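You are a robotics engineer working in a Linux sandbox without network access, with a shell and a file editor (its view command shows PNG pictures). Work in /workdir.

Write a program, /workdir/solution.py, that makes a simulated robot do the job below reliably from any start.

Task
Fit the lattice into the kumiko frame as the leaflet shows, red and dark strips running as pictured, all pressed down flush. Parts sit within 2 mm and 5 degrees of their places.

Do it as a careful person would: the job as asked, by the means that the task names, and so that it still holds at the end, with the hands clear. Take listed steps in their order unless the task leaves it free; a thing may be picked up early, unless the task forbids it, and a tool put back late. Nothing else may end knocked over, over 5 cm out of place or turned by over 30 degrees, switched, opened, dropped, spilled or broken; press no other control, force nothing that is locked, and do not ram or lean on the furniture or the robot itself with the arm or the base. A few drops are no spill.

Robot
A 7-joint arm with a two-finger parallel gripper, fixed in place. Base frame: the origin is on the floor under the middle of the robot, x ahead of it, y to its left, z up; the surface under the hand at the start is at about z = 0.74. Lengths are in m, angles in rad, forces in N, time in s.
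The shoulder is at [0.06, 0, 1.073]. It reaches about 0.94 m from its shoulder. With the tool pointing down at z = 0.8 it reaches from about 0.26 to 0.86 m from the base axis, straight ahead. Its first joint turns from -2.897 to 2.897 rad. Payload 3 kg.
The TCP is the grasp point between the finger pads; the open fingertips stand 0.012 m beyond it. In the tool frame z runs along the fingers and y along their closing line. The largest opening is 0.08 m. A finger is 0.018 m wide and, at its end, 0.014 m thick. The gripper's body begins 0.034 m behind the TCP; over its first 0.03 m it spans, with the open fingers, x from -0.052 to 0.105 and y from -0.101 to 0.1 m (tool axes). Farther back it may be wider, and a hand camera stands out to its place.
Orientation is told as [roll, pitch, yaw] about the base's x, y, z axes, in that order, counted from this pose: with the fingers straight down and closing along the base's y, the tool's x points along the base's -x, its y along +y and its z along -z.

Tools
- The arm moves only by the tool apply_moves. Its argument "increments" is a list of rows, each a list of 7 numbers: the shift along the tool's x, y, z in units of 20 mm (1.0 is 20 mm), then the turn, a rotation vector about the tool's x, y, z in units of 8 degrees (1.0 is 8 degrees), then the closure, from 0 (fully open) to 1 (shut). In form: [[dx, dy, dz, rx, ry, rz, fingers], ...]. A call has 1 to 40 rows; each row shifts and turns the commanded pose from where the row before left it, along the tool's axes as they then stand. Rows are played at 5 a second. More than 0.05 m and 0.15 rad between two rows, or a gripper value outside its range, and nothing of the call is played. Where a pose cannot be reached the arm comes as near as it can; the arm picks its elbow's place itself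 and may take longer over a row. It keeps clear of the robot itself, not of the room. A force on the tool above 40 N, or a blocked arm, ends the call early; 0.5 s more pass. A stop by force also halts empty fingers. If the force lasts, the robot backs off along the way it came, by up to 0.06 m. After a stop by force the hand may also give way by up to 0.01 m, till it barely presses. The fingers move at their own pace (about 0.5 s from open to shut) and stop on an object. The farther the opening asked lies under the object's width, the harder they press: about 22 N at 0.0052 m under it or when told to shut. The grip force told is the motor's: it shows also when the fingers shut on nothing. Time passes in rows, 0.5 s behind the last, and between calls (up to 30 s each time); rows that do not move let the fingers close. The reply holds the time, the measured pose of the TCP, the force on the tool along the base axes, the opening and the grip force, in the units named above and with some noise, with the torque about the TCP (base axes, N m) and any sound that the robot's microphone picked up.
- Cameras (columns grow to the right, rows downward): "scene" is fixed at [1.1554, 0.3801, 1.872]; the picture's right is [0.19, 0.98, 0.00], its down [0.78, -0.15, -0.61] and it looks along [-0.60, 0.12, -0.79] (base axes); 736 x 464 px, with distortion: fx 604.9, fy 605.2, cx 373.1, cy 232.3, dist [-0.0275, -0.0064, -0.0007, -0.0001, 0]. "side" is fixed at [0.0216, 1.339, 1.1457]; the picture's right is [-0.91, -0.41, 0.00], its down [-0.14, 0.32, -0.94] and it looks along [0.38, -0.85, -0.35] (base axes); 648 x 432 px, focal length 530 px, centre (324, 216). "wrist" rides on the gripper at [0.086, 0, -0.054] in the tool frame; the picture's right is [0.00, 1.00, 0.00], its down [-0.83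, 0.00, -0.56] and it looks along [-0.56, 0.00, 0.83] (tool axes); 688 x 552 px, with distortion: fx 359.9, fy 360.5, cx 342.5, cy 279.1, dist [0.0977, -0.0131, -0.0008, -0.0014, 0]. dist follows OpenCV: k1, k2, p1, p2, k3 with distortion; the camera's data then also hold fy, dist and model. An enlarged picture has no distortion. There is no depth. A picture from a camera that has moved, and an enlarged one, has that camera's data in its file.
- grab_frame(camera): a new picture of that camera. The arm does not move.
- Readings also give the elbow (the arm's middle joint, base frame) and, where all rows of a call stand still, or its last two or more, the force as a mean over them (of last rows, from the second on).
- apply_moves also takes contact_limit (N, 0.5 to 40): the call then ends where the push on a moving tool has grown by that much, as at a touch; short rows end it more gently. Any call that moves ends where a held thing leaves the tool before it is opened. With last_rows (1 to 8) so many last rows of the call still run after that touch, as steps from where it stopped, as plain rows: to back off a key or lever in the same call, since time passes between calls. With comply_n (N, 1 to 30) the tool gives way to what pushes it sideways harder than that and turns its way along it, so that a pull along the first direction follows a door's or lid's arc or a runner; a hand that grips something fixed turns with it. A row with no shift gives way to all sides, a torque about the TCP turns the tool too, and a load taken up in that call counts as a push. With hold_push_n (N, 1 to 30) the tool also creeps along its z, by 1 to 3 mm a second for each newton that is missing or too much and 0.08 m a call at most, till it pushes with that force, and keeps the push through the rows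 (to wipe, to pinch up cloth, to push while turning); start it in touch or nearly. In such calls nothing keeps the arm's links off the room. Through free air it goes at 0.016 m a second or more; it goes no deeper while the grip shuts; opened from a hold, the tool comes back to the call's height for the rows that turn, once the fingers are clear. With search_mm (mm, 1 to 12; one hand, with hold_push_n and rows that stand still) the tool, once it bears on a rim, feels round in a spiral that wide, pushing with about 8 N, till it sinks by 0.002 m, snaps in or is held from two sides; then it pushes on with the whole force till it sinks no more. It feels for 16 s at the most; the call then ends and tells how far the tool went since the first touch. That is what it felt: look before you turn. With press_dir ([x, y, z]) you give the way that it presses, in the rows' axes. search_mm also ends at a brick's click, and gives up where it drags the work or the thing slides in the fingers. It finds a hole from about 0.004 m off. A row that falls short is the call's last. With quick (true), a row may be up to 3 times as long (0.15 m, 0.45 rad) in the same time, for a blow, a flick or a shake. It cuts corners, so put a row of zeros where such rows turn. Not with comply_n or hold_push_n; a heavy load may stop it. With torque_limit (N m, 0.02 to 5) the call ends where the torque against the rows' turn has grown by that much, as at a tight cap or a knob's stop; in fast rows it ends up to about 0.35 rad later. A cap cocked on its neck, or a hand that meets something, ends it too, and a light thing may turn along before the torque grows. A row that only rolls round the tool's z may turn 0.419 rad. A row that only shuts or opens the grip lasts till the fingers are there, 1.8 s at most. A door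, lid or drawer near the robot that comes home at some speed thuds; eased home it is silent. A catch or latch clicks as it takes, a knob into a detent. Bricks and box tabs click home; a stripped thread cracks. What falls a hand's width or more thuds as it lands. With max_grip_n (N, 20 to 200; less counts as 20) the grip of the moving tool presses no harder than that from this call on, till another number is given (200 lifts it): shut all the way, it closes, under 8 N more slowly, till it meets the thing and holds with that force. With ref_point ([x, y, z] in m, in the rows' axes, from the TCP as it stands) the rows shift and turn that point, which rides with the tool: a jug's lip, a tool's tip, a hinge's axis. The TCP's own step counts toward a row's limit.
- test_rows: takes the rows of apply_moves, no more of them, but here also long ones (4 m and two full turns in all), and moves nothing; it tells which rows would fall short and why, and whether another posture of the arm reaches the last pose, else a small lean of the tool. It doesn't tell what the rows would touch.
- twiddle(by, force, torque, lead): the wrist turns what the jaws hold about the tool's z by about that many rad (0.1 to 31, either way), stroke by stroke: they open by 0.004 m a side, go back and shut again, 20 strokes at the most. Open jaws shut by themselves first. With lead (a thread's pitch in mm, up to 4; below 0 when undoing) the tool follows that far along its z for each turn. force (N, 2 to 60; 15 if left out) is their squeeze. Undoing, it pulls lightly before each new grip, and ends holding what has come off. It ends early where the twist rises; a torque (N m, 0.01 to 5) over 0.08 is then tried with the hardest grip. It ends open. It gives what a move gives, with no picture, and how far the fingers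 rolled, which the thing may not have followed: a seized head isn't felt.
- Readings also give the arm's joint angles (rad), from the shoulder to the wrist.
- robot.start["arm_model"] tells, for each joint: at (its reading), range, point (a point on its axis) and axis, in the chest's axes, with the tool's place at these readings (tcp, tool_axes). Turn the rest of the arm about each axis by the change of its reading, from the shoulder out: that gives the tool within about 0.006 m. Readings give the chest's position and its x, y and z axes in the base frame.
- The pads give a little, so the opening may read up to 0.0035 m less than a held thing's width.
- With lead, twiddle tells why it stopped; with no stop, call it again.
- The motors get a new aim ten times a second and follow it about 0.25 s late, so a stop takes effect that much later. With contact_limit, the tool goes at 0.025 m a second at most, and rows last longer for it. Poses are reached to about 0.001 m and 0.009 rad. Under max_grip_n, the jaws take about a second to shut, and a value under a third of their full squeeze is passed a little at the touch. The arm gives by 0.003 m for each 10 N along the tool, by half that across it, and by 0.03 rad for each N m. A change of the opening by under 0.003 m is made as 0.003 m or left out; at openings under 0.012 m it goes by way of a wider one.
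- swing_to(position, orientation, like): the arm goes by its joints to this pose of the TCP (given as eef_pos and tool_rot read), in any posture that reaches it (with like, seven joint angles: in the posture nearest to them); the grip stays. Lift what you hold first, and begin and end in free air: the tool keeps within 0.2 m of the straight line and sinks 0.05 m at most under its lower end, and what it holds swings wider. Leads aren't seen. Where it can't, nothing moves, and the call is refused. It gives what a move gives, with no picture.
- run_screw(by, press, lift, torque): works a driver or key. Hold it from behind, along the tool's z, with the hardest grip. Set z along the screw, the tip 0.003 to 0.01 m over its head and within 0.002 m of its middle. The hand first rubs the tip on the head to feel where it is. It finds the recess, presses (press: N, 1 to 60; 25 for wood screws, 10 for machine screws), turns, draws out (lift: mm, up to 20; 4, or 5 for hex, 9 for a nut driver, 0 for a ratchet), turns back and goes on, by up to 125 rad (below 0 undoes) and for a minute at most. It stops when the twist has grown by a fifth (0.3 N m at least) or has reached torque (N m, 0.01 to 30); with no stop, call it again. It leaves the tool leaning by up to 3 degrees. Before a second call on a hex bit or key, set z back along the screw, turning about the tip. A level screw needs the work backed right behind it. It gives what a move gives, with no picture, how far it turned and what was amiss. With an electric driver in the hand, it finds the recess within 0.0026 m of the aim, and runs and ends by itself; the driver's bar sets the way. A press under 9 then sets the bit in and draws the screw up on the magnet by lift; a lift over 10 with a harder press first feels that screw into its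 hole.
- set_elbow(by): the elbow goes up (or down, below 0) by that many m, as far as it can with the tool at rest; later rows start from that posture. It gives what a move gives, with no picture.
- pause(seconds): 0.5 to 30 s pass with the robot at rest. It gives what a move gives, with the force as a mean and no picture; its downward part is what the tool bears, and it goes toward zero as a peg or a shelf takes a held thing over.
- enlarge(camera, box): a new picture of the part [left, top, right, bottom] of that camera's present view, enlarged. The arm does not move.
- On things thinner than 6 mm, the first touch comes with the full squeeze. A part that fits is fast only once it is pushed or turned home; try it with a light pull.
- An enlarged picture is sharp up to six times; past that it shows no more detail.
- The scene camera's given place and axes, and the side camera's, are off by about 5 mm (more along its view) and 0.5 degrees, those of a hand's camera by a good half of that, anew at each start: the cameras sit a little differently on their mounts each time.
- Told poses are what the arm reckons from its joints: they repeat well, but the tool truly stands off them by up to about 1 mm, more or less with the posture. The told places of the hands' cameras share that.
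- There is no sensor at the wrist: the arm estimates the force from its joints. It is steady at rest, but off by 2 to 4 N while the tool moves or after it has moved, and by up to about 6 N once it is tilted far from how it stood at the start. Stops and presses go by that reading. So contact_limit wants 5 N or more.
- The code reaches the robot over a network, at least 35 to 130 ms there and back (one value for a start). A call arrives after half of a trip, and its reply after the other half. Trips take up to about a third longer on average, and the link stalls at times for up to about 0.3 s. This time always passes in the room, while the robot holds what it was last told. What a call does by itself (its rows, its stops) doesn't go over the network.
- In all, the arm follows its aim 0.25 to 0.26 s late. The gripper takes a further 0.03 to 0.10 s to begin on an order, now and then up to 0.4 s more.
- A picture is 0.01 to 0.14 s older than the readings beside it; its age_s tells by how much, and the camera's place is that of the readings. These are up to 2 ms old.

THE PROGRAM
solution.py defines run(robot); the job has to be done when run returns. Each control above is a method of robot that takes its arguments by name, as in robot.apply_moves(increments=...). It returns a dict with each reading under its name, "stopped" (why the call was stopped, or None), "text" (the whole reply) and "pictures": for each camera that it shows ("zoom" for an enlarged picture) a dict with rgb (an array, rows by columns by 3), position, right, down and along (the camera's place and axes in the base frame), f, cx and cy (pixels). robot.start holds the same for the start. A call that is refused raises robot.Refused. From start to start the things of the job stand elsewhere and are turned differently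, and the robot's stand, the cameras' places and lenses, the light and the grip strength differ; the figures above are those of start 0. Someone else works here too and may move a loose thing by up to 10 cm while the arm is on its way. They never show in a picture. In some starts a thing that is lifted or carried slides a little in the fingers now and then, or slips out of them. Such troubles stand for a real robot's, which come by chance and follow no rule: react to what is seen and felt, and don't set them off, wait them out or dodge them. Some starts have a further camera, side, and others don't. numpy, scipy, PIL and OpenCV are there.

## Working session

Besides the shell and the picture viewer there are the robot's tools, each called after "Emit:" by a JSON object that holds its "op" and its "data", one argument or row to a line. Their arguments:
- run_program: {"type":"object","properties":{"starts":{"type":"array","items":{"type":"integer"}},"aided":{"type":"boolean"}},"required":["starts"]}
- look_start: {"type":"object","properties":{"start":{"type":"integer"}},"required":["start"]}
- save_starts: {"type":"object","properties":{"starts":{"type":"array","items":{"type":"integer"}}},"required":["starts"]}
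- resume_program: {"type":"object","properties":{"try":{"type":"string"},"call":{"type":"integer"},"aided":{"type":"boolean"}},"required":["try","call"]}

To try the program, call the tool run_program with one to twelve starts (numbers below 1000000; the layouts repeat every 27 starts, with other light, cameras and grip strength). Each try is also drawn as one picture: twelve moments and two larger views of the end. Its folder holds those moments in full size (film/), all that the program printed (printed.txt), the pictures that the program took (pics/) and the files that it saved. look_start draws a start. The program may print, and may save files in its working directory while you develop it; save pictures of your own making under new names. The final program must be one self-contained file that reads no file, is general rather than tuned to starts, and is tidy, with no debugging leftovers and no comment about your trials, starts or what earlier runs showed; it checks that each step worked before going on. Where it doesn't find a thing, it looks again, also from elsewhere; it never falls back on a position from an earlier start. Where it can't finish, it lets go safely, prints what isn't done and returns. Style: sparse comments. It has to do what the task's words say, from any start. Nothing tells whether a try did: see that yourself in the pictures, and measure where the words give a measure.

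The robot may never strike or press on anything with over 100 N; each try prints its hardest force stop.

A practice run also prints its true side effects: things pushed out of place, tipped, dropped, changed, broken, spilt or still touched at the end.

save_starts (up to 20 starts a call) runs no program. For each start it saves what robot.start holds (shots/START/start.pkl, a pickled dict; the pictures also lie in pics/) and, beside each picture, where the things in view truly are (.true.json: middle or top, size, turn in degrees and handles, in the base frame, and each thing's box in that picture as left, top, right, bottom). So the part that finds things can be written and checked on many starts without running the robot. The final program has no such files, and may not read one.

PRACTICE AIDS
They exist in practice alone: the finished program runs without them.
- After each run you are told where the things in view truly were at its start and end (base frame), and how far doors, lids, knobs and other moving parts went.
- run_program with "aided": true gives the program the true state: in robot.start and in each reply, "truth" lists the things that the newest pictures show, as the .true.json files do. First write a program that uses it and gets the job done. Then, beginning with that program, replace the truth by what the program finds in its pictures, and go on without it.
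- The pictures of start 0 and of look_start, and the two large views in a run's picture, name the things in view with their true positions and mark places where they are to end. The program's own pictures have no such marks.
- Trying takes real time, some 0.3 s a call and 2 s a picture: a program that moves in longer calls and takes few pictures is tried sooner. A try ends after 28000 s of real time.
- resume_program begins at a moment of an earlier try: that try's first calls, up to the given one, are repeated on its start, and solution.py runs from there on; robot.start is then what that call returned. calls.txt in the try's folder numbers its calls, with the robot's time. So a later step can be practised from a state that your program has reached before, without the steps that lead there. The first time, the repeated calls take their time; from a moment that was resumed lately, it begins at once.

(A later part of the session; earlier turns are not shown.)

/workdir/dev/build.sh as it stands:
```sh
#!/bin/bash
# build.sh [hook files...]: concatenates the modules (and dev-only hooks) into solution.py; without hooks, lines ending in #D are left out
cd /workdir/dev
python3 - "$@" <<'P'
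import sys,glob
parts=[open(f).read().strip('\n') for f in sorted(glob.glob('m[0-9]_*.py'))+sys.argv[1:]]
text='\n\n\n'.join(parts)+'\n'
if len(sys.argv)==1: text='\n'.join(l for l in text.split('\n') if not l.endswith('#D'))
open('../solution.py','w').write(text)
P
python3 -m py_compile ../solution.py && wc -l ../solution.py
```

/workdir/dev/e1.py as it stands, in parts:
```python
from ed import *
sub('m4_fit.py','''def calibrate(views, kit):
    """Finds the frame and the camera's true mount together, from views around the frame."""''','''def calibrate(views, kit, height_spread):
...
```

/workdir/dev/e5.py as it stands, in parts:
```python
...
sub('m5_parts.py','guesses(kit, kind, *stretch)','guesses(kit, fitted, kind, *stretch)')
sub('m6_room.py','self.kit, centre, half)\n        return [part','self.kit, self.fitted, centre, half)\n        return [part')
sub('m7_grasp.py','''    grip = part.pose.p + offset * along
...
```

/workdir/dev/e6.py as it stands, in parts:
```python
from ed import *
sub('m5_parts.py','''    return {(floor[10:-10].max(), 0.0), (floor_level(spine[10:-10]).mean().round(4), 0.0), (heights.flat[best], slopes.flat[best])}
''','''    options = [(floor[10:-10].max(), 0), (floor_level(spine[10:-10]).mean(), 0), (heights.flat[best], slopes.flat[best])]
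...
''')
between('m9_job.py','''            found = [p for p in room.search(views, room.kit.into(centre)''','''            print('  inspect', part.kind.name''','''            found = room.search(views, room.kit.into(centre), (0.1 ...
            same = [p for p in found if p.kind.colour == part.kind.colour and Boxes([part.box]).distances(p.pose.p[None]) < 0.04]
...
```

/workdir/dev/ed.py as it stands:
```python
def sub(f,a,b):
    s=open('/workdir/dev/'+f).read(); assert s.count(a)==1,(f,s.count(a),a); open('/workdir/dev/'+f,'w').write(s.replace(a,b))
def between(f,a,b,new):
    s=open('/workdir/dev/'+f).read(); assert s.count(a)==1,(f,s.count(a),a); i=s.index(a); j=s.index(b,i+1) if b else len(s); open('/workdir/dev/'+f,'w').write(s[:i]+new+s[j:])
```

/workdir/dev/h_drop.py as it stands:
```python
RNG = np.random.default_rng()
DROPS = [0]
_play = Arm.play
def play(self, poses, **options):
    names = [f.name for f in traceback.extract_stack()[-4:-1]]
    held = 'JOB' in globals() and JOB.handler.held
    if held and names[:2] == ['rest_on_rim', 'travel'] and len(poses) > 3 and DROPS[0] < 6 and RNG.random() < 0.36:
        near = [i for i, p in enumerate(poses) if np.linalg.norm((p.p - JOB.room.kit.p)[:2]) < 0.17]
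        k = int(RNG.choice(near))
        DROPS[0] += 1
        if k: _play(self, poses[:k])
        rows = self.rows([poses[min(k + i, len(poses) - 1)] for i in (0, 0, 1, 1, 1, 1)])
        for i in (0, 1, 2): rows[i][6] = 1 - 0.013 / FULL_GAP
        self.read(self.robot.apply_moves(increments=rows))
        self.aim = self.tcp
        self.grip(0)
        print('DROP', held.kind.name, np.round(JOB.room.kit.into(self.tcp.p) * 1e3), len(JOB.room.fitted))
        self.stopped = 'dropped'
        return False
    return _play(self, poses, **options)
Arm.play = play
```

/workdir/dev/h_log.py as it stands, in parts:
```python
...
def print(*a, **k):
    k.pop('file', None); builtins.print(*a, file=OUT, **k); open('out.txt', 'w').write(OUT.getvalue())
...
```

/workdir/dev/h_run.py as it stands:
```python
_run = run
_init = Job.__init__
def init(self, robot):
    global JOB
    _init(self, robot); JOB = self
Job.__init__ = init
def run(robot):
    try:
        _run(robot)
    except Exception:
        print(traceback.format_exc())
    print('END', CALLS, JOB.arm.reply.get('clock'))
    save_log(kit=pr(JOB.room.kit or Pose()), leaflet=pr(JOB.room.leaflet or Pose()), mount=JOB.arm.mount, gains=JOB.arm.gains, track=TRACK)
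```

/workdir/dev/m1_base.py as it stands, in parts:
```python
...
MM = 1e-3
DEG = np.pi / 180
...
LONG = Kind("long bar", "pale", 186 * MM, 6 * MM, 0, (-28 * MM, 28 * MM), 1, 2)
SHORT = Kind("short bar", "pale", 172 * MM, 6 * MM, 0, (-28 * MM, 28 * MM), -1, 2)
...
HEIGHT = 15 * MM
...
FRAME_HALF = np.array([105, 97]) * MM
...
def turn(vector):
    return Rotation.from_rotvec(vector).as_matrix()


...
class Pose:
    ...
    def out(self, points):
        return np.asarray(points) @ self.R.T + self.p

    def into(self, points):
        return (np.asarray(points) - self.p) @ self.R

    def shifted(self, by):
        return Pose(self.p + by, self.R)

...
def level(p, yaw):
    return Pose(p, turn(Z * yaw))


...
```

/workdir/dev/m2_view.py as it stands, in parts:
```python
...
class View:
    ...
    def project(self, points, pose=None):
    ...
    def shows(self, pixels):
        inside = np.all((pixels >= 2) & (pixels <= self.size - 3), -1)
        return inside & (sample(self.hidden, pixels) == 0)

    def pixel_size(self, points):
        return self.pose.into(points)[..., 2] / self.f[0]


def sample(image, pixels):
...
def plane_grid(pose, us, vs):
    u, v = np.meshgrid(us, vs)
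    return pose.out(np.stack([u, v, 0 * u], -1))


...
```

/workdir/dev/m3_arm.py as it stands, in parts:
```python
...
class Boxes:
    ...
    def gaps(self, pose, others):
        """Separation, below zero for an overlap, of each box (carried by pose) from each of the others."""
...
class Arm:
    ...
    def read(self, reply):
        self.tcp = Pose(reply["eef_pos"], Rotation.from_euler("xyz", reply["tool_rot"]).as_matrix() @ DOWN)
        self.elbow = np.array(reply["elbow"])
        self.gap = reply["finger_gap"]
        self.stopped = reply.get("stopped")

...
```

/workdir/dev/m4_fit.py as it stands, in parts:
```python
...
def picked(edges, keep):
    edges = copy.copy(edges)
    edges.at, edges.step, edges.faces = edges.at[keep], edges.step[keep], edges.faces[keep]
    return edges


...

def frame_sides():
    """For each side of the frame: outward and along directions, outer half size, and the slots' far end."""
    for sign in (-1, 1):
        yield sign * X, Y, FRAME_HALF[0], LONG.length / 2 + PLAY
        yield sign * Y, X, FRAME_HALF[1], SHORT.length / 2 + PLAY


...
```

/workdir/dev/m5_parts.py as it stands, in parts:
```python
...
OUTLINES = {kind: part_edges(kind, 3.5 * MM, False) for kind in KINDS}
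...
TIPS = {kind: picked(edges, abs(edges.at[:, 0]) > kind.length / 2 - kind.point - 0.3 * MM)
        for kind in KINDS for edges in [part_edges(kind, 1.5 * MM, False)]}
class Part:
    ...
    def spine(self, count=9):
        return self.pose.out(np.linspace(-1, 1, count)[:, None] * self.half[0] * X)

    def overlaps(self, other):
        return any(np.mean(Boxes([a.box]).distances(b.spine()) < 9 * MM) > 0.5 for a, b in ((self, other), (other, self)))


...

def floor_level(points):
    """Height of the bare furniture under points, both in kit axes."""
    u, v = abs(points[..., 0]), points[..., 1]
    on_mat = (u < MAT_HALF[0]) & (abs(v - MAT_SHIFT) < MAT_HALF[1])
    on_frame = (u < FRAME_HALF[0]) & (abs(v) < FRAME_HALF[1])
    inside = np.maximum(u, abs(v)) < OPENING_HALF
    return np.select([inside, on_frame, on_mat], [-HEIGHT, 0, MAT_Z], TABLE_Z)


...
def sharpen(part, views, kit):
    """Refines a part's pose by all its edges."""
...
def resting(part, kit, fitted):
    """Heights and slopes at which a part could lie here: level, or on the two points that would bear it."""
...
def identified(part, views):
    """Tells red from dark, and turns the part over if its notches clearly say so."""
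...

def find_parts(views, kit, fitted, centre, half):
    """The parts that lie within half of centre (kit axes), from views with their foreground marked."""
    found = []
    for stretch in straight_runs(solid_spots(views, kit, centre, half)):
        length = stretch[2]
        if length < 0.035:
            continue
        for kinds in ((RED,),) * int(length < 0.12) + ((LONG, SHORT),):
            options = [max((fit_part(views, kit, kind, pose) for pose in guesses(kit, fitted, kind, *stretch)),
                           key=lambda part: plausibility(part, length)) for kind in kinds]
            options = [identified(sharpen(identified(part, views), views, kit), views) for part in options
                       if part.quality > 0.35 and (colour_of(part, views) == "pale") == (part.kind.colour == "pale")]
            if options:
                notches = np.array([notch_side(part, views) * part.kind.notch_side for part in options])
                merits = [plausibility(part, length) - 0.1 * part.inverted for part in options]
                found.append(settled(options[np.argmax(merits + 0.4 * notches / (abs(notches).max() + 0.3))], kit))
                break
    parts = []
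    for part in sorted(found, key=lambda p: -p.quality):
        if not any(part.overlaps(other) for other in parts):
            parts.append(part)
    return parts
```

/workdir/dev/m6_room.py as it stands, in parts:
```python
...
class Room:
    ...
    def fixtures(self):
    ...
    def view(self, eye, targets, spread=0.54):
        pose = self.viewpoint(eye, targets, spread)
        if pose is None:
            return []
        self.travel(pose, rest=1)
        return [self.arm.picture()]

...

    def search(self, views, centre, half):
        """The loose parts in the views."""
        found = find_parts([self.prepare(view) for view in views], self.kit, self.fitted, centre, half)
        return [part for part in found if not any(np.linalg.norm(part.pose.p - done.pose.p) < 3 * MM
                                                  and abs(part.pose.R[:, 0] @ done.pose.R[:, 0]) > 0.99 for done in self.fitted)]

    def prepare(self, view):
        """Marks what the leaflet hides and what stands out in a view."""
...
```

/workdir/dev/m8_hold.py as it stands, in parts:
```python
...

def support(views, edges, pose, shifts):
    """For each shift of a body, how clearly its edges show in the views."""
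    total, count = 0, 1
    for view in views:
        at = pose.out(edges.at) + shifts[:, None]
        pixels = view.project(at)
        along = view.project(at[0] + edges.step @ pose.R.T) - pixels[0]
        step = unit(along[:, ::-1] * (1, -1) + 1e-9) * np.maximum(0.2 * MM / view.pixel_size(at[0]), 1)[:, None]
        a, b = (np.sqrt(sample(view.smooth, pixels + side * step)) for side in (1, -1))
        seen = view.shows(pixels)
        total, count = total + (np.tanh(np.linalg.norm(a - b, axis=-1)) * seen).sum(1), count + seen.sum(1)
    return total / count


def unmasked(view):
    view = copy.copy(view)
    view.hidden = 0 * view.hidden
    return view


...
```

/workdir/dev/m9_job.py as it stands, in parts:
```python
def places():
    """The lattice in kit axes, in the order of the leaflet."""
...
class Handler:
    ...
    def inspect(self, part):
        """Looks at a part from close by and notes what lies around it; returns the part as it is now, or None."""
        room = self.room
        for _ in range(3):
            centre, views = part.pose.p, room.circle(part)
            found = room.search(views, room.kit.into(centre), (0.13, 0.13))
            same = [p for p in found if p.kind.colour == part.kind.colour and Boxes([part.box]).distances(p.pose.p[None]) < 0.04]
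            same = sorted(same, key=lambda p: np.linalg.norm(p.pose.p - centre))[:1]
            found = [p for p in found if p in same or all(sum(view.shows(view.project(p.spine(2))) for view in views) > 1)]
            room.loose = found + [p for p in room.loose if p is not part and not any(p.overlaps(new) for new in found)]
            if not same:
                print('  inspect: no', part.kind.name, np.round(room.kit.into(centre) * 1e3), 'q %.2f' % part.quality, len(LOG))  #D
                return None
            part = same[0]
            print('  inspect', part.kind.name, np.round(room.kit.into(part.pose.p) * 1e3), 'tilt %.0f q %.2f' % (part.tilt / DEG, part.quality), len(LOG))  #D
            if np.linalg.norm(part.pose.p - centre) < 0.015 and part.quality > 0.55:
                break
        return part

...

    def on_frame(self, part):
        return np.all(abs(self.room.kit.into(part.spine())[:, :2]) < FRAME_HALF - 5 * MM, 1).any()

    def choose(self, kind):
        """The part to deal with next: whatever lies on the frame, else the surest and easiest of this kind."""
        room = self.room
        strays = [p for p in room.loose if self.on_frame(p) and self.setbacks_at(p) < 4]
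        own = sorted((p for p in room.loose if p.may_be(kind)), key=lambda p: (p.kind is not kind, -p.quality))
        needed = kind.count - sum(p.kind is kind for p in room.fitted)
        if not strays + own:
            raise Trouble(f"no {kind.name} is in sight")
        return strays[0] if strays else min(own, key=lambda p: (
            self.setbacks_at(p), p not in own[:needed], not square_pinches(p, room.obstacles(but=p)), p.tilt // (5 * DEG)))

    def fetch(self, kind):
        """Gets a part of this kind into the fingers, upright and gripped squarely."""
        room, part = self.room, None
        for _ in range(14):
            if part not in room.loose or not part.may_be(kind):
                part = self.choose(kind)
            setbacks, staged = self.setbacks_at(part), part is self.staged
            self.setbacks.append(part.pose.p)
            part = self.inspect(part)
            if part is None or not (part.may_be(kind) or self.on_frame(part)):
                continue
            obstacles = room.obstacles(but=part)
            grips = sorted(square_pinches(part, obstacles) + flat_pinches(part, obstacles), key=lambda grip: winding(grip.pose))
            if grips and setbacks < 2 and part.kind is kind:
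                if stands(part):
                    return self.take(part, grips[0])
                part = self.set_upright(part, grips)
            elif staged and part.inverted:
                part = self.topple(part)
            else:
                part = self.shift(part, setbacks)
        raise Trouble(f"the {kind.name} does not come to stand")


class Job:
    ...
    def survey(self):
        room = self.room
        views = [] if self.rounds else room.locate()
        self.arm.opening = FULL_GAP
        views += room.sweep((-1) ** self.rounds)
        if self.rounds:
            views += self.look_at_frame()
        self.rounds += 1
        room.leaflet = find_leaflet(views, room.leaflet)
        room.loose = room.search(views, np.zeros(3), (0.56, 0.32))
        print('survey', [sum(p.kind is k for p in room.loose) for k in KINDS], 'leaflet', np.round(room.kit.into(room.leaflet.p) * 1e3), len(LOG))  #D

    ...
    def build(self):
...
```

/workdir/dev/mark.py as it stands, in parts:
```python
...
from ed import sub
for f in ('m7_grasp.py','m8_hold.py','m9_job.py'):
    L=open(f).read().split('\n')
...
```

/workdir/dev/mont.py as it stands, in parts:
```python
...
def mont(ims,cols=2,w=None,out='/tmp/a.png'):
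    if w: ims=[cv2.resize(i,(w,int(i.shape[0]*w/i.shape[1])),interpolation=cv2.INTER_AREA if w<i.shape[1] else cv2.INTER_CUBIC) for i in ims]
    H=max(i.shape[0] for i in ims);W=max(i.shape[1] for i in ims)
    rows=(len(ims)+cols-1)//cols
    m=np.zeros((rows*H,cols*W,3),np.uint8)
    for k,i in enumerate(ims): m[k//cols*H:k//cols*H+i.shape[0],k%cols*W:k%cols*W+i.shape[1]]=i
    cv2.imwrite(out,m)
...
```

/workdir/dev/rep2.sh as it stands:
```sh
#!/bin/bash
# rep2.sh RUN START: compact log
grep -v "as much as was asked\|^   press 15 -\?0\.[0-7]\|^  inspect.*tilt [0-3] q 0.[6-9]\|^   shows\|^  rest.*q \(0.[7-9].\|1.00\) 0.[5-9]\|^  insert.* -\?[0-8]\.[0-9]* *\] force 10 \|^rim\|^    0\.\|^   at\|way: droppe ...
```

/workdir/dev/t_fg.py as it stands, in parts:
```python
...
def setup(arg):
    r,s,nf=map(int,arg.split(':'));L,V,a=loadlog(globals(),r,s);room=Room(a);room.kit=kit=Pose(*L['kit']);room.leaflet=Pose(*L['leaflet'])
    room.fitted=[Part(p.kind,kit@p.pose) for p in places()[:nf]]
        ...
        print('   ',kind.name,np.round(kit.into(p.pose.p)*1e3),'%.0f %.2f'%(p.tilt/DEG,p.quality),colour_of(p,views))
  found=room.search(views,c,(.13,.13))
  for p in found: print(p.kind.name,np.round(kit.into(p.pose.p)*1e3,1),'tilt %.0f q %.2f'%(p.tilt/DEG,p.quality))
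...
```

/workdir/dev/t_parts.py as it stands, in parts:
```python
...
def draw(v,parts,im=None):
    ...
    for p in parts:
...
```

View /tmp/b.png

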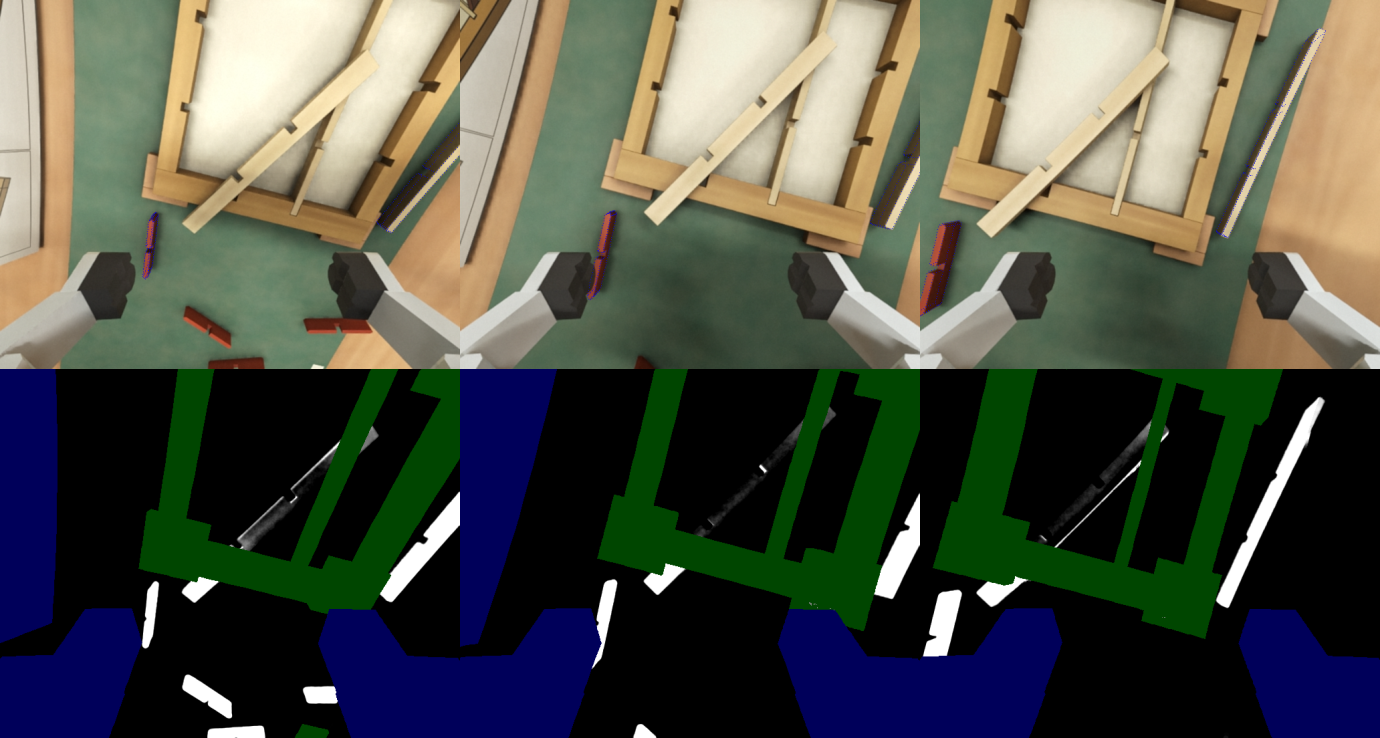

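View /tmp/a.png

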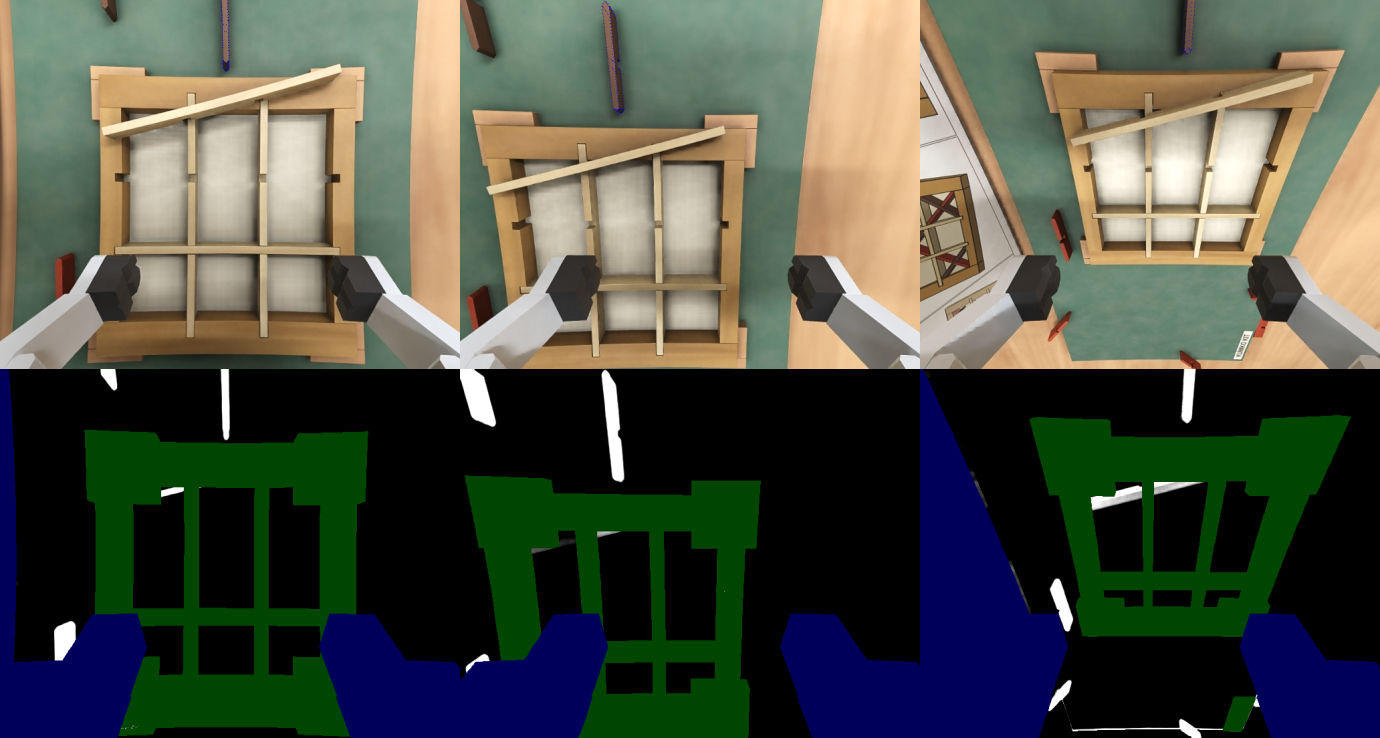

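```bash
cd /workdir/dev; cat > e7.py <<'P'
from ed import *
s=open('m8_hold.py').read()
i=s.index('def support(');j=s.index('def unmasked(')
sup=s[i:j]
open('m8_hold.py','w').write(s[:i]+s[j:])
sub('m4_fit.py','def frame_sides():',sup+'def frame_sides():')
s=open('m5_parts.py').read()
s=s.replace('''    parts = []
    for part in sorted(found, key=lambda p: -p.quality):
        if not any(part.overlaps(other) for other in parts):
            parts.append(part)
    return parts
''','''    return distinct(found)
''').replace('''def find_parts(''','''def distinct(found):
    parts = []
    for part in sorted(found, key=lambda p: -p.quality):
        if not any(part.overlaps(other) for other in parts):
            parts.append(part)
    return parts


def find_parts(''')
s+='''

def strange_lines(view, kit, known):
    """Long edges near the frame that none of the known boxes explains: (middle, way), as seen against the frame's top."""
    explained = view.hidden > 0
    for (pose, half), side in itertools.product(known, (-1, 1)):
        outer, inner = (view.covered([(pose @ Pose(side * half * Z), (half + m) * (1, 1, 0))]) for m in (1.2 * MM, -1.2 * MM))
        explained |= outer & ~inner
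    cell, reach = 0.7 * MM, 0.21
    steps = np.arange(-reach, reach, cell)
    pixels = view.project(plane_grid(kit, steps, steps))
    edges = cv2.Canny(sample(view.smooth, pixels).clip(0, 255).astype(np.uint8), 16, 32)
    edges[~view.shows(pixels) | (sample(explained.astype(np.uint8), pixels) > 0)] = 0
    for _ in range(8):
        lines = cv2.HoughLines(edges, 1, 0.25 * DEG, 60)
        if lines is None:
            return
        offset, angle = lines[0, 0, :2]
        rows, columns = np.nonzero(edges)
        on = abs(columns * np.cos(angle) + rows * np.sin(angle) - offset) < 1.5
        edges[rows[on], columns[on]] = 0
        points, way = np.c_[steps[columns[on]], steps[rows[on]], 0 * rows[on]], turn(Z * angle) @ Y
        along = (points - points.mean(0)) @ way
        middles = np.arange(-0.15, 0.15, 0.02)
        covered = (abs(along - middles[:, None]) < LONG.length / 2).sum(1)
        for middle in middles[covered > max(0.9 * covered.max(), 70)]:
            yield points.mean(0) + middle * way, way


def bars_along(eye, kit, fitted, middle, way):
    """Poses of a resting bar with an upper edge on this line of sight."""
    ends = np.array([-1, 1]) * LONG.length / 2
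    for side, (roll, wide, high) in itertools.product((-1, 1), ((0, LONG.thick, HEIGHT), (90 * DEG, HEIGHT, LONG.thick))):
        line = level(middle, np.arctan2(way[1], way[0])) @ Pose(Y * side * wide / 2)
        for base, slope in resting(Part(LONG, line), kit, fitted):
            tops = (base + slope * ends + high)[:, None]
            a, b = eye + (middle + ends[:, None] * way - eye) * (1 - tops / eye[2])
            edge = level((a + b) / 2, np.arctan2(*(b - a)[1::-1])) @ Pose(R=turn(Y * -np.arctan(slope)))
            yield kit @ edge @ Pose([0, side * wide / 2, -high / 2], turn(X * roll))


def uppermost(edges, pose):
    return picked(edges, (edges.faces @ pose.R[2]).max(1) > 0.7)


def find_stray_bars(views, kit, fitted, known):
    """Bars on the frame, from which they hardly differ in colour, found by their edges."""
    views = [view for view in views if view.pixel_size(kit.p) < 0.85 * MM and view.shows(view.project(kit.p))]
    poses = [pose for view in views for line in strange_lines(view, kit, known)
             for pose in bars_along(kit.into(view.pose.p), kit, fitted, *line)]
    poses.sort(key=lambda pose: -support(views, uppermost(OUTLINES[LONG], pose), pose, np.zeros((1, 3)))[0])
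    found, obstacles = [], Boxes(known)
    for pose in poses[:12]:
        pose = sharpen(Part(LONG, pose), views, kit).pose
        shifts = np.arange(-0.04, 0.04, 0.5 * MM)[:, None] * pose.R[:, 0]
        for kind in (LONG, SHORT):
            tips = uppermost(TIPS[kind], pose)
            score = np.prod([support(views, picked(tips, side * tips.at[:, 0] > 0), pose, shifts) for side in (-1, 1)], 0)
            part = sharpen(identified(Part(kind, pose.shifted(shifts[score.argmax()]), score.max()), views), views, kit)
            sunk = -Boxes([part.box]).gaps(Pose(), obstacles).min()
            if DEBUG: print(kind.name, np.round(kit.into(part.pose.p) * 1e3), 'yaw %.0f tilt %.0f tips %.2f share %.2f sunk %.1f' % ((part.pose.yaw - kit.yaw) / DEG, part.tilt / DEG, score.max(), 2 * part.quality - score.max(), sunk * 1e3))  #D
            if part.quality > 0.6 and abs(sunk) < 2 * MM:
                found.append(part)
    return distinct(found)
DEBUG = False  #D
'''
open('m5_parts.py','w').write(s)
P
python3 e7.py; cat > t_sb.py <<'P'
from t_fg import *
import t_parts
L,V,room,kit=setup(sys.argv[1])
t_parts.DEBUG=bool(os.environ.get('D'))
ims=[]
for n in map(int,sys.argv[2:]):
    views=[room.prepare(x) for x in V[n-3:n]];f=room.fixtures();t=time.time()
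    found=find_stray_bars(views,kit,room.fitted,[f[1]]+f[4:]+[p.box for p in room.fitted])
    print(n,'%.1fs'%(time.time()-t),[(p.kind.name,np.round(kit.into(p.pose.p)*1e3).tolist(),round(p.tilt/DEG),round(p.quality,2)) for p in found])
    ims.append(draw(views[1],found))
mont(ims,4,380)
P
D=1 python3 t_sb.py 30:24:1 72 | cut -c1-120;  D=1 python3 t_sb.py 30:23:3 86 | cut -c1-120
```

```text
long bar [   5. -131.  -11.] yaw 171 tilt 0 tips 0.07 share 0.79 sunk 0.5
short bar [  -2. -130.  -11.] yaw 171 tilt 1 tips 0.70 share 0.89 sunk 0.3
long bar [   5. -131.  -11.] yaw 171 tilt 0 tips 0.07 share 0.79 sunk 0.4
short bar [  -2. -130.  -11.] yaw 171 tilt 1 tips 0.69 share 0.89 sunk 0.3
long bar [   5. -131.  -11.] yaw 171 tilt 0 tips 0.07 share 0.79 sunk 0.4
short bar [  -2. -130.  -11.] yaw 171 tilt 0 tips 0.70 share 0.89 sunk 0.3
long bar [   5. -131.  -11.] yaw 171 tilt 0 tips 0.07 share 0.79 sunk 0.5
short bar [  -2. -130.  -11.] yaw 171 tilt 0 tips 0.67 share 0.90 sunk 0.3
long bar [   5. -131.  -11.] yaw 171 tilt 0 tips 0.07 share 0.79 sunk 0.4
short bar [  -2. -130.  -11.] yaw 171 tilt 1 tips 0.69 share 0.89 sunk 0.3
long bar [-47.  14.   2.] yaw 150 tilt 91 tips 0.45 share 0.84 sunk 1.0
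short bar [-53.  18.   2.] yaw 150 tilt 89 tips 0.05 share 0.78 sunk 1.0
long bar [   5. -131.  -11.] yaw 171 tilt 0 tips 0.07 share 0.79 sunk 0.4
short bar [  -2. -130.  -11.] yaw 171 tilt 1 tips 0.69 share 0.89 sunk 0.3
long bar [-47.  14.   2.] yaw 150 tilt 91 tips 0.46 share 0.84 sunk 1.0
short bar [-53.  18.   2.] yaw 150 tilt 89 tips 0.05 share 0.78 sunk 1.0
long bar [-47.  14.   2.] yaw 150 tilt 91 tips 0.46 share 0.84 sunk 1.0
short bar [-53.  18.   2.] yaw 150 tilt 89 tips 0.05 share 0.78 sunk 1.0
long bar [-47.  14.   2.] yaw 150 tilt 91 tips 0.46 share 0.84 sunk 1.0
short bar [-53.  18.   2.] yaw 150 tilt 89 tips 0.05 share 0.78 sunk 1.0
long bar [-47.  14.   2.] yaw 150 tilt 91 tips 0.44 share 0.84 sunk 1.0
short bar [-53.  18.   2.] yaw 150 tilt 89 tips 0.05 share 0.78 sunk 1.0
long bar [-47.  14.   2.] yaw 150 tilt 91 tips 0.44 share 0.84 sunk 1.0
short bar [-53.  18.   2.] yaw 150 tilt 89 tips 0.05 share 0.78 sunk 1.0
72 4.1s [('short bar', [-2.0, -130.0, -11.0], 1, np.float64(0.8)), ('long bar', [-47.0, 14.0, 2.0], 91, np.float64(0.65)
long bar [ 60. 173. -15.] yaw -180 tilt 89 tips 0.00 share 0.32 sunk 1.1
short bar [ 61. 172. -15.] yaw -180 tilt 90 tips 0.00 share 0.30 sunk 0.5
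long bar [ 80. 173. -15.] yaw -180 tilt 90 tips 0.00 share 0.31 sunk 0.8
short bar [ 79. 173. -15.] yaw -180 tilt 90 tips 0.00 share 0.28 sunk 0.5
long bar [102. 173. -15.] yaw -180 tilt 90 tips 0.00 share 0.31 sunk 0.6
short bar [103. 173. -15.] yaw -180 tilt 90 tips 0.00 share 0.29 sunk 0.9
long bar [ 31. 163. -11.] yaw -180 tilt 1 tips 0.08 share 0.29 sunk 1.0
short bar [ 25. 162. -11.] yaw -180 tilt 0 tips 0.09 share 0.29 sunk 0.6
long bar [ 24. 162. -11.] yaw -180 tilt 1 tips 0.07 share 0.28 sunk 0.8
short bar [ 16. 162. -11.] yaw -180 tilt 1 tips 0.08 share 0.30 sunk 0.9
long bar [ 24. 162. -11.] yaw -179 tilt 1 tips 0.07 share 0.29 sunk 1.8
short bar [ 26. 162. -11.] yaw -180 tilt 1 tips 0.09 share 0.28 sunk 1.1
long bar [83. -3.  7.] yaw -255 tilt 180 tips 0.42 share 0.88 sunk 1.1
short bar [82.  4.  7.] yaw -255 tilt 0 tips 0.74 share 0.95 sunk 1.1
long bar [83. -3.  7.] yaw -255 tilt 180 tips 0.42 share 0.88 sunk 1.0
short bar [82.  4.  7.] yaw -255 tilt 0 tips 0.64 share 0.95 sunk 1.1
long bar [83. -3.  7.] yaw -255 tilt 180 tips 0.42 share 0.88 sunk 1.1
short bar [82.  4.  7.] yaw -255 tilt 0 tips 0.66 share 0.94 sunk 1.1
long bar [83. -3.  7.] yaw -255 tilt 180 tips 0.41 share 0.88 sunk 1.1
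short bar [82.  4.  7.] yaw -255 tilt 0 tips 0.70 share 0.94 sunk 1.1
long bar [83. -3.  7.] yaw -255 tilt 180 tips 0.41 share 0.88 sunk 1.1
short bar [82.  4.  7.] yaw -255 tilt 0 tips 0.67 share 0.95 sunk 1.1
long bar [83. -3.  7.] yaw -255 tilt 180 tips 0.41 share 0.88 sunk 1.0
short bar [82.  4.  7.] yaw -255 tilt 0 tips 0.74 share 0.95 sunk 1.1
86 3.7s [('short bar', [82.0, 4.0, 7.0], 0, np.float64(0.84))]
```

```bash
cd /workdir/dev; cat > e8.py <<'P'
from ed import *
between('m5_parts.py','''    found, obstacles = [], Boxes(known)''','''DEBUG = False''','''    found, tried, obstacles = [], [], Boxes(known)
    for guess in (Part(LONG, pose) for pose in poses):
        if len(tried) == 12 or not on_frame(guess, kit) or sum(map(guess.overlaps, tried)) > 2:
            continue
        tried.append(guess)
        pose = sharpen(guess, views, kit).pose
        shifts = np.arange(-0.04, 0.04, 0.5 * MM)[:, None] * pose.R[:, 0]
        for kind in (LONG, SHORT):
            tips = uppermost(TIPS[kind], pose)
            score = np.sqrt(np.prod([support(views, picked(tips, side * tips.at[:, 0] > 0), pose, shifts) for side in (-1, 1)], 0))
            part = sharpen(identified(Part(kind, pose.shifted(shifts[score.argmax()]), score.max()), views), views, kit)
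            gap = Boxes([part.box]).gaps(Pose(), obstacles).min()
            if DEBUG: print(kind.name, np.round(kit.into(part.pose.p) * 1e3), 'yaw %.0f tilt %.0f tips %.2f share %.2f gap %.1f' % ((part.pose.yaw - kit.yaw) / DEG, part.tilt / DEG, score.max(), 2 * part.quality - score.max(), gap * 1e3))  #D
            if part.quality > LEAST and gap > -2.5 * MM:
                found.append(part)
    return distinct(found)
LEAST = 0.62  #D
''')
sub('m5_parts.py','''def floor_level(points):''','''def on_frame(part, kit):
    return np.all(abs(kit.into(part.spine())[:, :2]) < FRAME_HALF - 5 * MM, 1).any()


def floor_level(points):''')
sub('m9_job.py','''    def on_frame(self, part):
        return np.all(abs(self.room.kit.into(part.spine())[:, :2]) < FRAME_HALF - 5 * MM, 1).any()

''','')
sub('m9_job.py','self.on_frame(p)','on_frame(p, room.kit)')
sub('m9_job.py','self.on_frame(part)','on_frame(part, room.kit)')
P
python3 e8.py; cat > t_sb2.py <<'P'
from t_fg import *
import t_parts
t_parts.LEAST=.4
for d in sys.argv[1:]:
    r,s=re.findall(r'(\d+)_start(\d+)',d)[0];T=open(d+'/out.txt').read().split('\n');nf=0;jobs=[];first=True
    for l,nx in zip(T,T[1:]):
        if l.startswith('   shows') and not nx.startswith(('   shows','Trying','   press')): nf+=1
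        if l.startswith('survey'):
            if not first: jobs.append((int(l.split()[-1]),nf))
            first=False
    if not jobs: continue
    L,V,room,kit=setup(f'{r}:{s}:0');out=[]
    for n,nf in jobs[:5]:
        room.fitted=[Part(p.kind,kit@p.pose) for p in places()[:nf]]
        views=[room.prepare(x) for x in V[n-10:n]];f=room.fixtures()
        found=find_stray_bars(views,kit,room.fitted,[f[1]]+f[4:]+[p.box for p in room.fitted])
        out.append(f'{n}/{nf}:'+','.join('%s%s t%d q%.2f'%(p.kind.name[0],np.round(kit.into(p.pose.p)*1e3).astype(int).tolist(),p.tilt/DEG,p.quality) for p in found).replace(', ',' '))
    print(r,s,' '.join(out),flush=True);del L,V,room,views
P
timeout 560 python3 t_sb2.py ../runs/030* ../runs/025_start{74,13,55,63,65,68}
```

```text
030 14 44/2:s[43 7 7] t0 q0.93 81/3: 106/4: 142/6: 202/12:
030 15 61/4:l[14 84 4] t92 q0.58 82/5: 114/7:
030 2 62/4:s[70 9 4] t94 q0.56,l[16 -85 4] t96 q0.51 76/4: 105/5: 134/6: 152/6:
030 23 33/1:l[-107 -29 3] t90 q0.88,l[14 85 2] t86 q0.51,l[15 -85 3] t95 q0.50 73/3:s[81 4 8] t0 q0.88 83/3:s[82 4 7] t0 q0.88,s[-26 84 3] t87 q0.53 96/3:s[82 4 7] t0 q0.90 106/3:s[82 4 8] t0 q0.88
030 24 26/0:l[-55 10 4] t7 q0.83,l[14 -69 7] t7 q0.54 55/1: 69/1:l[-47 14 2] t92 q0.82 82/1:l[-48 14 2] t92 q0.84,l[-14 85 3] t92 q0.51 95/1:l[-47 13 2] t94 q0.82
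030 8 47/3: 79/5: 93/5: 118/6: 151/7:
025 74 35/1:l[-12 37 -3] t89 q0.91,l[14 -70 5] t6 q0.51 51/1:l[-11 37 -3] t89 q0.92 65/1:l[-12 37 -4] t90 q0.89,s[-14 -70 7] t2 q0.52 82/1:l[-11 38 -4] t90 q0.91 106/1:s[-14 -71 5] t0 q0.52
025 13 91/8: 110/8: 120/8:
025 55 103/10: 161/14:
025 65 119/11:
025 68 67/3:l[16 -84 5] t81 q0.57,s[-29 0 9] t7 q0.45
```

```bash
cd /workdir/dev; cat > e9.py <<'P'
from ed import *
sub('m5_parts.py','part.quality > LEAST','part.quality > 0.66')
sub('m5_parts.py','LEAST = 0.62  #D\n','')
sub('m5_parts.py','def find_stray_bars(views, kit, fitted, known):','def find_stray_bars(views, kit, fitted, known, spot):')
sub('m5_parts.py','if view.pixel_size(kit.p) < 0.85 * MM and view.shows(view.project(kit.p))]','if view.pixel_size(spot) < 0.9 * MM and view.shows(view.project(spot))]')
sub('m6_room.py','''    def search(self, views, centre, half):
        """The loose parts in the views."""
        found = find_parts([self.prepare(view) for view in views], self.kit, self.fitted, centre, half)
''','''    def search(self, views, centre, half, strays):
        """The loose parts in the views; with strays, also bars that have fallen on the frame."""
        views = [self.prepare(view) for view in views]
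        found = find_parts(views, self.kit, self.fitted, self.kit.into(centre), half)
        if strays and len(self.fitted) < LONG.count + SHORT.count:
            _, mat, _, _, *frame = self.fixtures()
            bars = find_stray_bars(views, self.kit, self.fitted, [mat, *frame, *(part.box for part in self.fitted)], centre)
            found = bars + [part for part in found if not any(map(part.overlaps, bars))]
''')
sub('m9_job.py','room.search(views, room.kit.into(centre), (0.13, 0.13))','room.search(views, centre, (0.13, 0.13), on_frame(part, room.kit))')
sub('m9_job.py','room.search(views, np.zeros(3), (0.56, 0.32))','room.search(views, room.kit.p, (0.56, 0.32), self.rounds > 1)')
P
python3 e9.py; sed -i 's/room.search(views,c,(.13,.13))/room.search(views,kit.out(c),(.13,.13),True)/' t_fg.py; for s in 8 15 2 14; do echo == $s; ./rep2.sh 030 $s | sed 's/survey \[[^]]*\] /S/g; s/inspect/I/g; s/ strip//g' | cut -c1-420; done
```

```text
== 8
S12;
DROP short bar [ 98 -15 30] 3;S47; I short bar [194 -12 -15] tilt 90 q 0.76 50; stand_up 5 at 0.7 gap 11.7 51; insert short bar [-0.3 -0.23 0.71] force 20 [262] 56;
DROP red [-45 23 29] 5;S79;
DROP red [-92 -57 31] 5;S93; stage red [ 1 1 0.011 -0.14 0 0 ] True;
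DROP red [-96 69 30] 6;S118; I red [-133 12 -16] tilt 90 q 0.83 121; stage red [ 2 1 -0.011 0 0 0 ] True; STOP  12: force ['take', 'go', 'play', 'play']; I red [-180 1 -16] tilt 90 q 0.79 125; stand_up 4 at 0.2 gap 11.2 126; I red [-141 73 -15] tilt 90 q 0.81 136; stand_up 4 at 0.3 gap 11.2 137;
DROP red [-59 -53 30] 7;S151; I red [-94 -44 2] tilt 90 q 0.83 154; stand_up 5 at 0.4 gap 11.2 155; I red [-136 -90 -15] tilt 90 q 0.84 165; stage red [ 2 1 -0.021 0 0 0 ] True; I red [-180 -90 -15] tilt 90 q 0.81 169; stand_up 4 at 0.3 gap 11.2 170; stage dark [1 1 0 0 0.157 0 ] True; I dark [156 -40 -15] tilt 90 q 0.95 212; stand_up 5 at 0.8 gap 11.2 213;The lattice is fitted and pressed flush.;END [1091] 1878.4;
== 15
S12; rest 30 q 0.96 0.40 [ 1.7 -0 -0.5] [-1.6 -0.2 0 ] 0.0053; insert short bar [-0.4 0.39 -8.67] force 20 [133] 31; press 15 9.8 None; press 25 9.8 None; press 32 9.7 None; press 15 13.4 None; press 25 13.5 None; press 32 13.7 None; press 15 4.9 None; press 25 4.7 None; press 32 4.7 None; pull_out [ 0.2 -0.8 0.1] 0.9453125; stage short bar [ 1 -1 -0.036 0 0 0 ] True;
DROP red [-106 10 29] 4;S61;
DROP red [-15 40 32] 5;S82; stage red [ 1 -1 0.021 0.14 0 0 ] True;
DROP red [-71 -49 30] 7;S114; I red [-66 -47 -2] tilt 92 q 0.90 117; stage red [ 2 1 -0.011 0 0 0 ] True; I red [-179 -60 -15] tilt 90 q 0.84 121; STOP  1: force ['stand_up', 'grip', 'play', 'play']; stand_up 7 at 0.3 gap 11.2 122; stage red [1 1 0 0.14 0 0 ] True; stage dark [ 1 1 -0.021 0.14 0 0 ] True; stage dark [1 1 0 0.384 0 0 ] True;The lattice is fitted and pressed flush.;END [852] 1477.8;
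== 2
S12; insert short bar [-0.45 0 0.68] force 20 [119] 31; I short bar [324 182 -17] tilt 105 q 0.79 36; stage short bar [2 1 0 0.524 0 0 ] True; take short [ 1.5 -1.4 1.1] 8; take short [ 1.7 -1.2 1 ] 13; I short bar [300 121 -15] tilt 90 q 0.84 40; stand_up 5 at 0.5 gap 11.2 41;
DROP red [-3 4 30] 4;S62; I red [-38 10 -1] tilt 73 q 0.87 65; stage red [ 2 1 -0.021 0 0 0 ] True; STOP  1: the held thing left the tool; the commande ['travel', 'go', 'play', 'play'];TA: stopped on the way:  1: the held thing left the tool; the commanded pose is now the measured one.;S76; I red [-43 19 1] tilt 93 q 0.94 79; stage red [2 1 0 0 0 0] True; I red [-179 28 -15] tilt 90 q 0.83 83; stand_up 5 at 0.4 gap 1
DROP red [-77 -13 32] 5;S105; I red [-125 -38 -5] tilt 99 q 0.66 108; stage red [2 1 0.011 0 0 0 ] True; I red [-269 -28 -15] tilt 90 q 0.82 112; stand_up 3 at -0.6 gap 11.2 113;
DROP red [-60 54 29] 6;S134; I red [-68 40 3] tilt 90 q 0.93 137; stand_up 3 at 0.5 gap 11.2 138; STOP  4: the held thing left the tool; the commande ['travel', 'go', 'play', 'play'];TA: stopped on the way:  4: the held thing left the tool; the commanded pose is now the measured one.;S152; stage red [ 1 -1 0.021 -0.349 0 0 ] True; stage red [1 1 0 0 0 0] True; I red [-355 60 -16] tilt 90 q 0.77 177; stand_up 2 at -1.
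DROP dark [ 13 -66 30] 12;S224; I dark [ 74 -75 2] tilt 90 q 0.91 227; stand_up 4 at -0.3 gap 11.2 228; stage dark [0 1 0 0 0 0] True;The lattice is fitted and pressed flush.;END [1185] 2092.2;
== 14
S12; stage long bar [1 1 0.059 0 0 0 ] True;
DROP short bar [-20 -14 29] 2;S44; shove short bar [-19 -20 0] False; I short bar [293 149 -15] tilt 90 q 0.85 58; shove short bar [-20 -20 0] False; I short bar [283 141 -15] tilt 90 q 0.86 62; stage short bar [ 2 1 0.054 -0.262 0 0 ] True; I short bar [270 60 -15] tilt 90 q 0.94 66; STOP  1: force ['close_on', 'grip', 'play', 'play']; stand_up 5 at -0.2 gap 11.5 67;
DROP short bar [128 2 29] 3;S81; I short bar [176 28 -15] tilt 90 q 0.95 84; stand_up 4 at 0.6 gap 11.9 85;
DROP red [-3 2 30] 4;S106; I red [-68 -9 -2] tilt 94 q 0.93 109; stage red [ 2 1 -0.011 0 0 0 ] True; I red [-181 120 -15] tilt 90 q 0.76 113; stand_up 3 at -0.5 gap 11.3 114;
DROP red [-59 52 30] 6;S142; stage red [0 1 0 0 0 0] True; STOP  10: the held thing left the tool; the command ['travel', 'go', 'play', 'play'];TA: stopped on the way:  10: the held thing left the tool; the commanded pose is now the measured one.;S202; stage dark [ 1 1 -0.021 0.384 0 0 ] True; stage dark [1 1 0 0 0 0] True;
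DROP dark [ 86 -55 31] 13;S231; I dark [124 -56 -15] tilt 90 q 0.93 234; stage dark [ 0 1 -0.003 0 0 0 ] True; I dark [181 -60 -15] tilt 90 q 0.99 238; stand_up 5 at 1.0 gap 11.2 239; STOP  4: the held thing left the tool; the commande ['travel', 'go', 'play', 'play'];TA: row 1 steps farther than a row can; nothing moved.;S253;The lattice is fitted and pressed flush.;END [1086] 2025.2;
```

```bash
cd /workdir/dev; sed -i 's/RNG.random() < 0.36/RNG.random() < P_DROP/; s/^DROPS = \[0\]/DROPS = [0]; P_DROP = 0.36/; s/        if k: _play(self, poses\[:k\])/        if k and not _play(self, poses[:k]): return False/' h_drop.py; cat > h_bars.py <<'P'
P_DROP = 0.55
_init2 = Job.__init__
def init2(self, robot):
    _init2(self, robot); self.todo = self.todo[:4]
Job.__init__ = init2
P
./build.sh h_log.py h_drop.py h_bars.py h_run.py
```

```text
2076 ../solution.py
```

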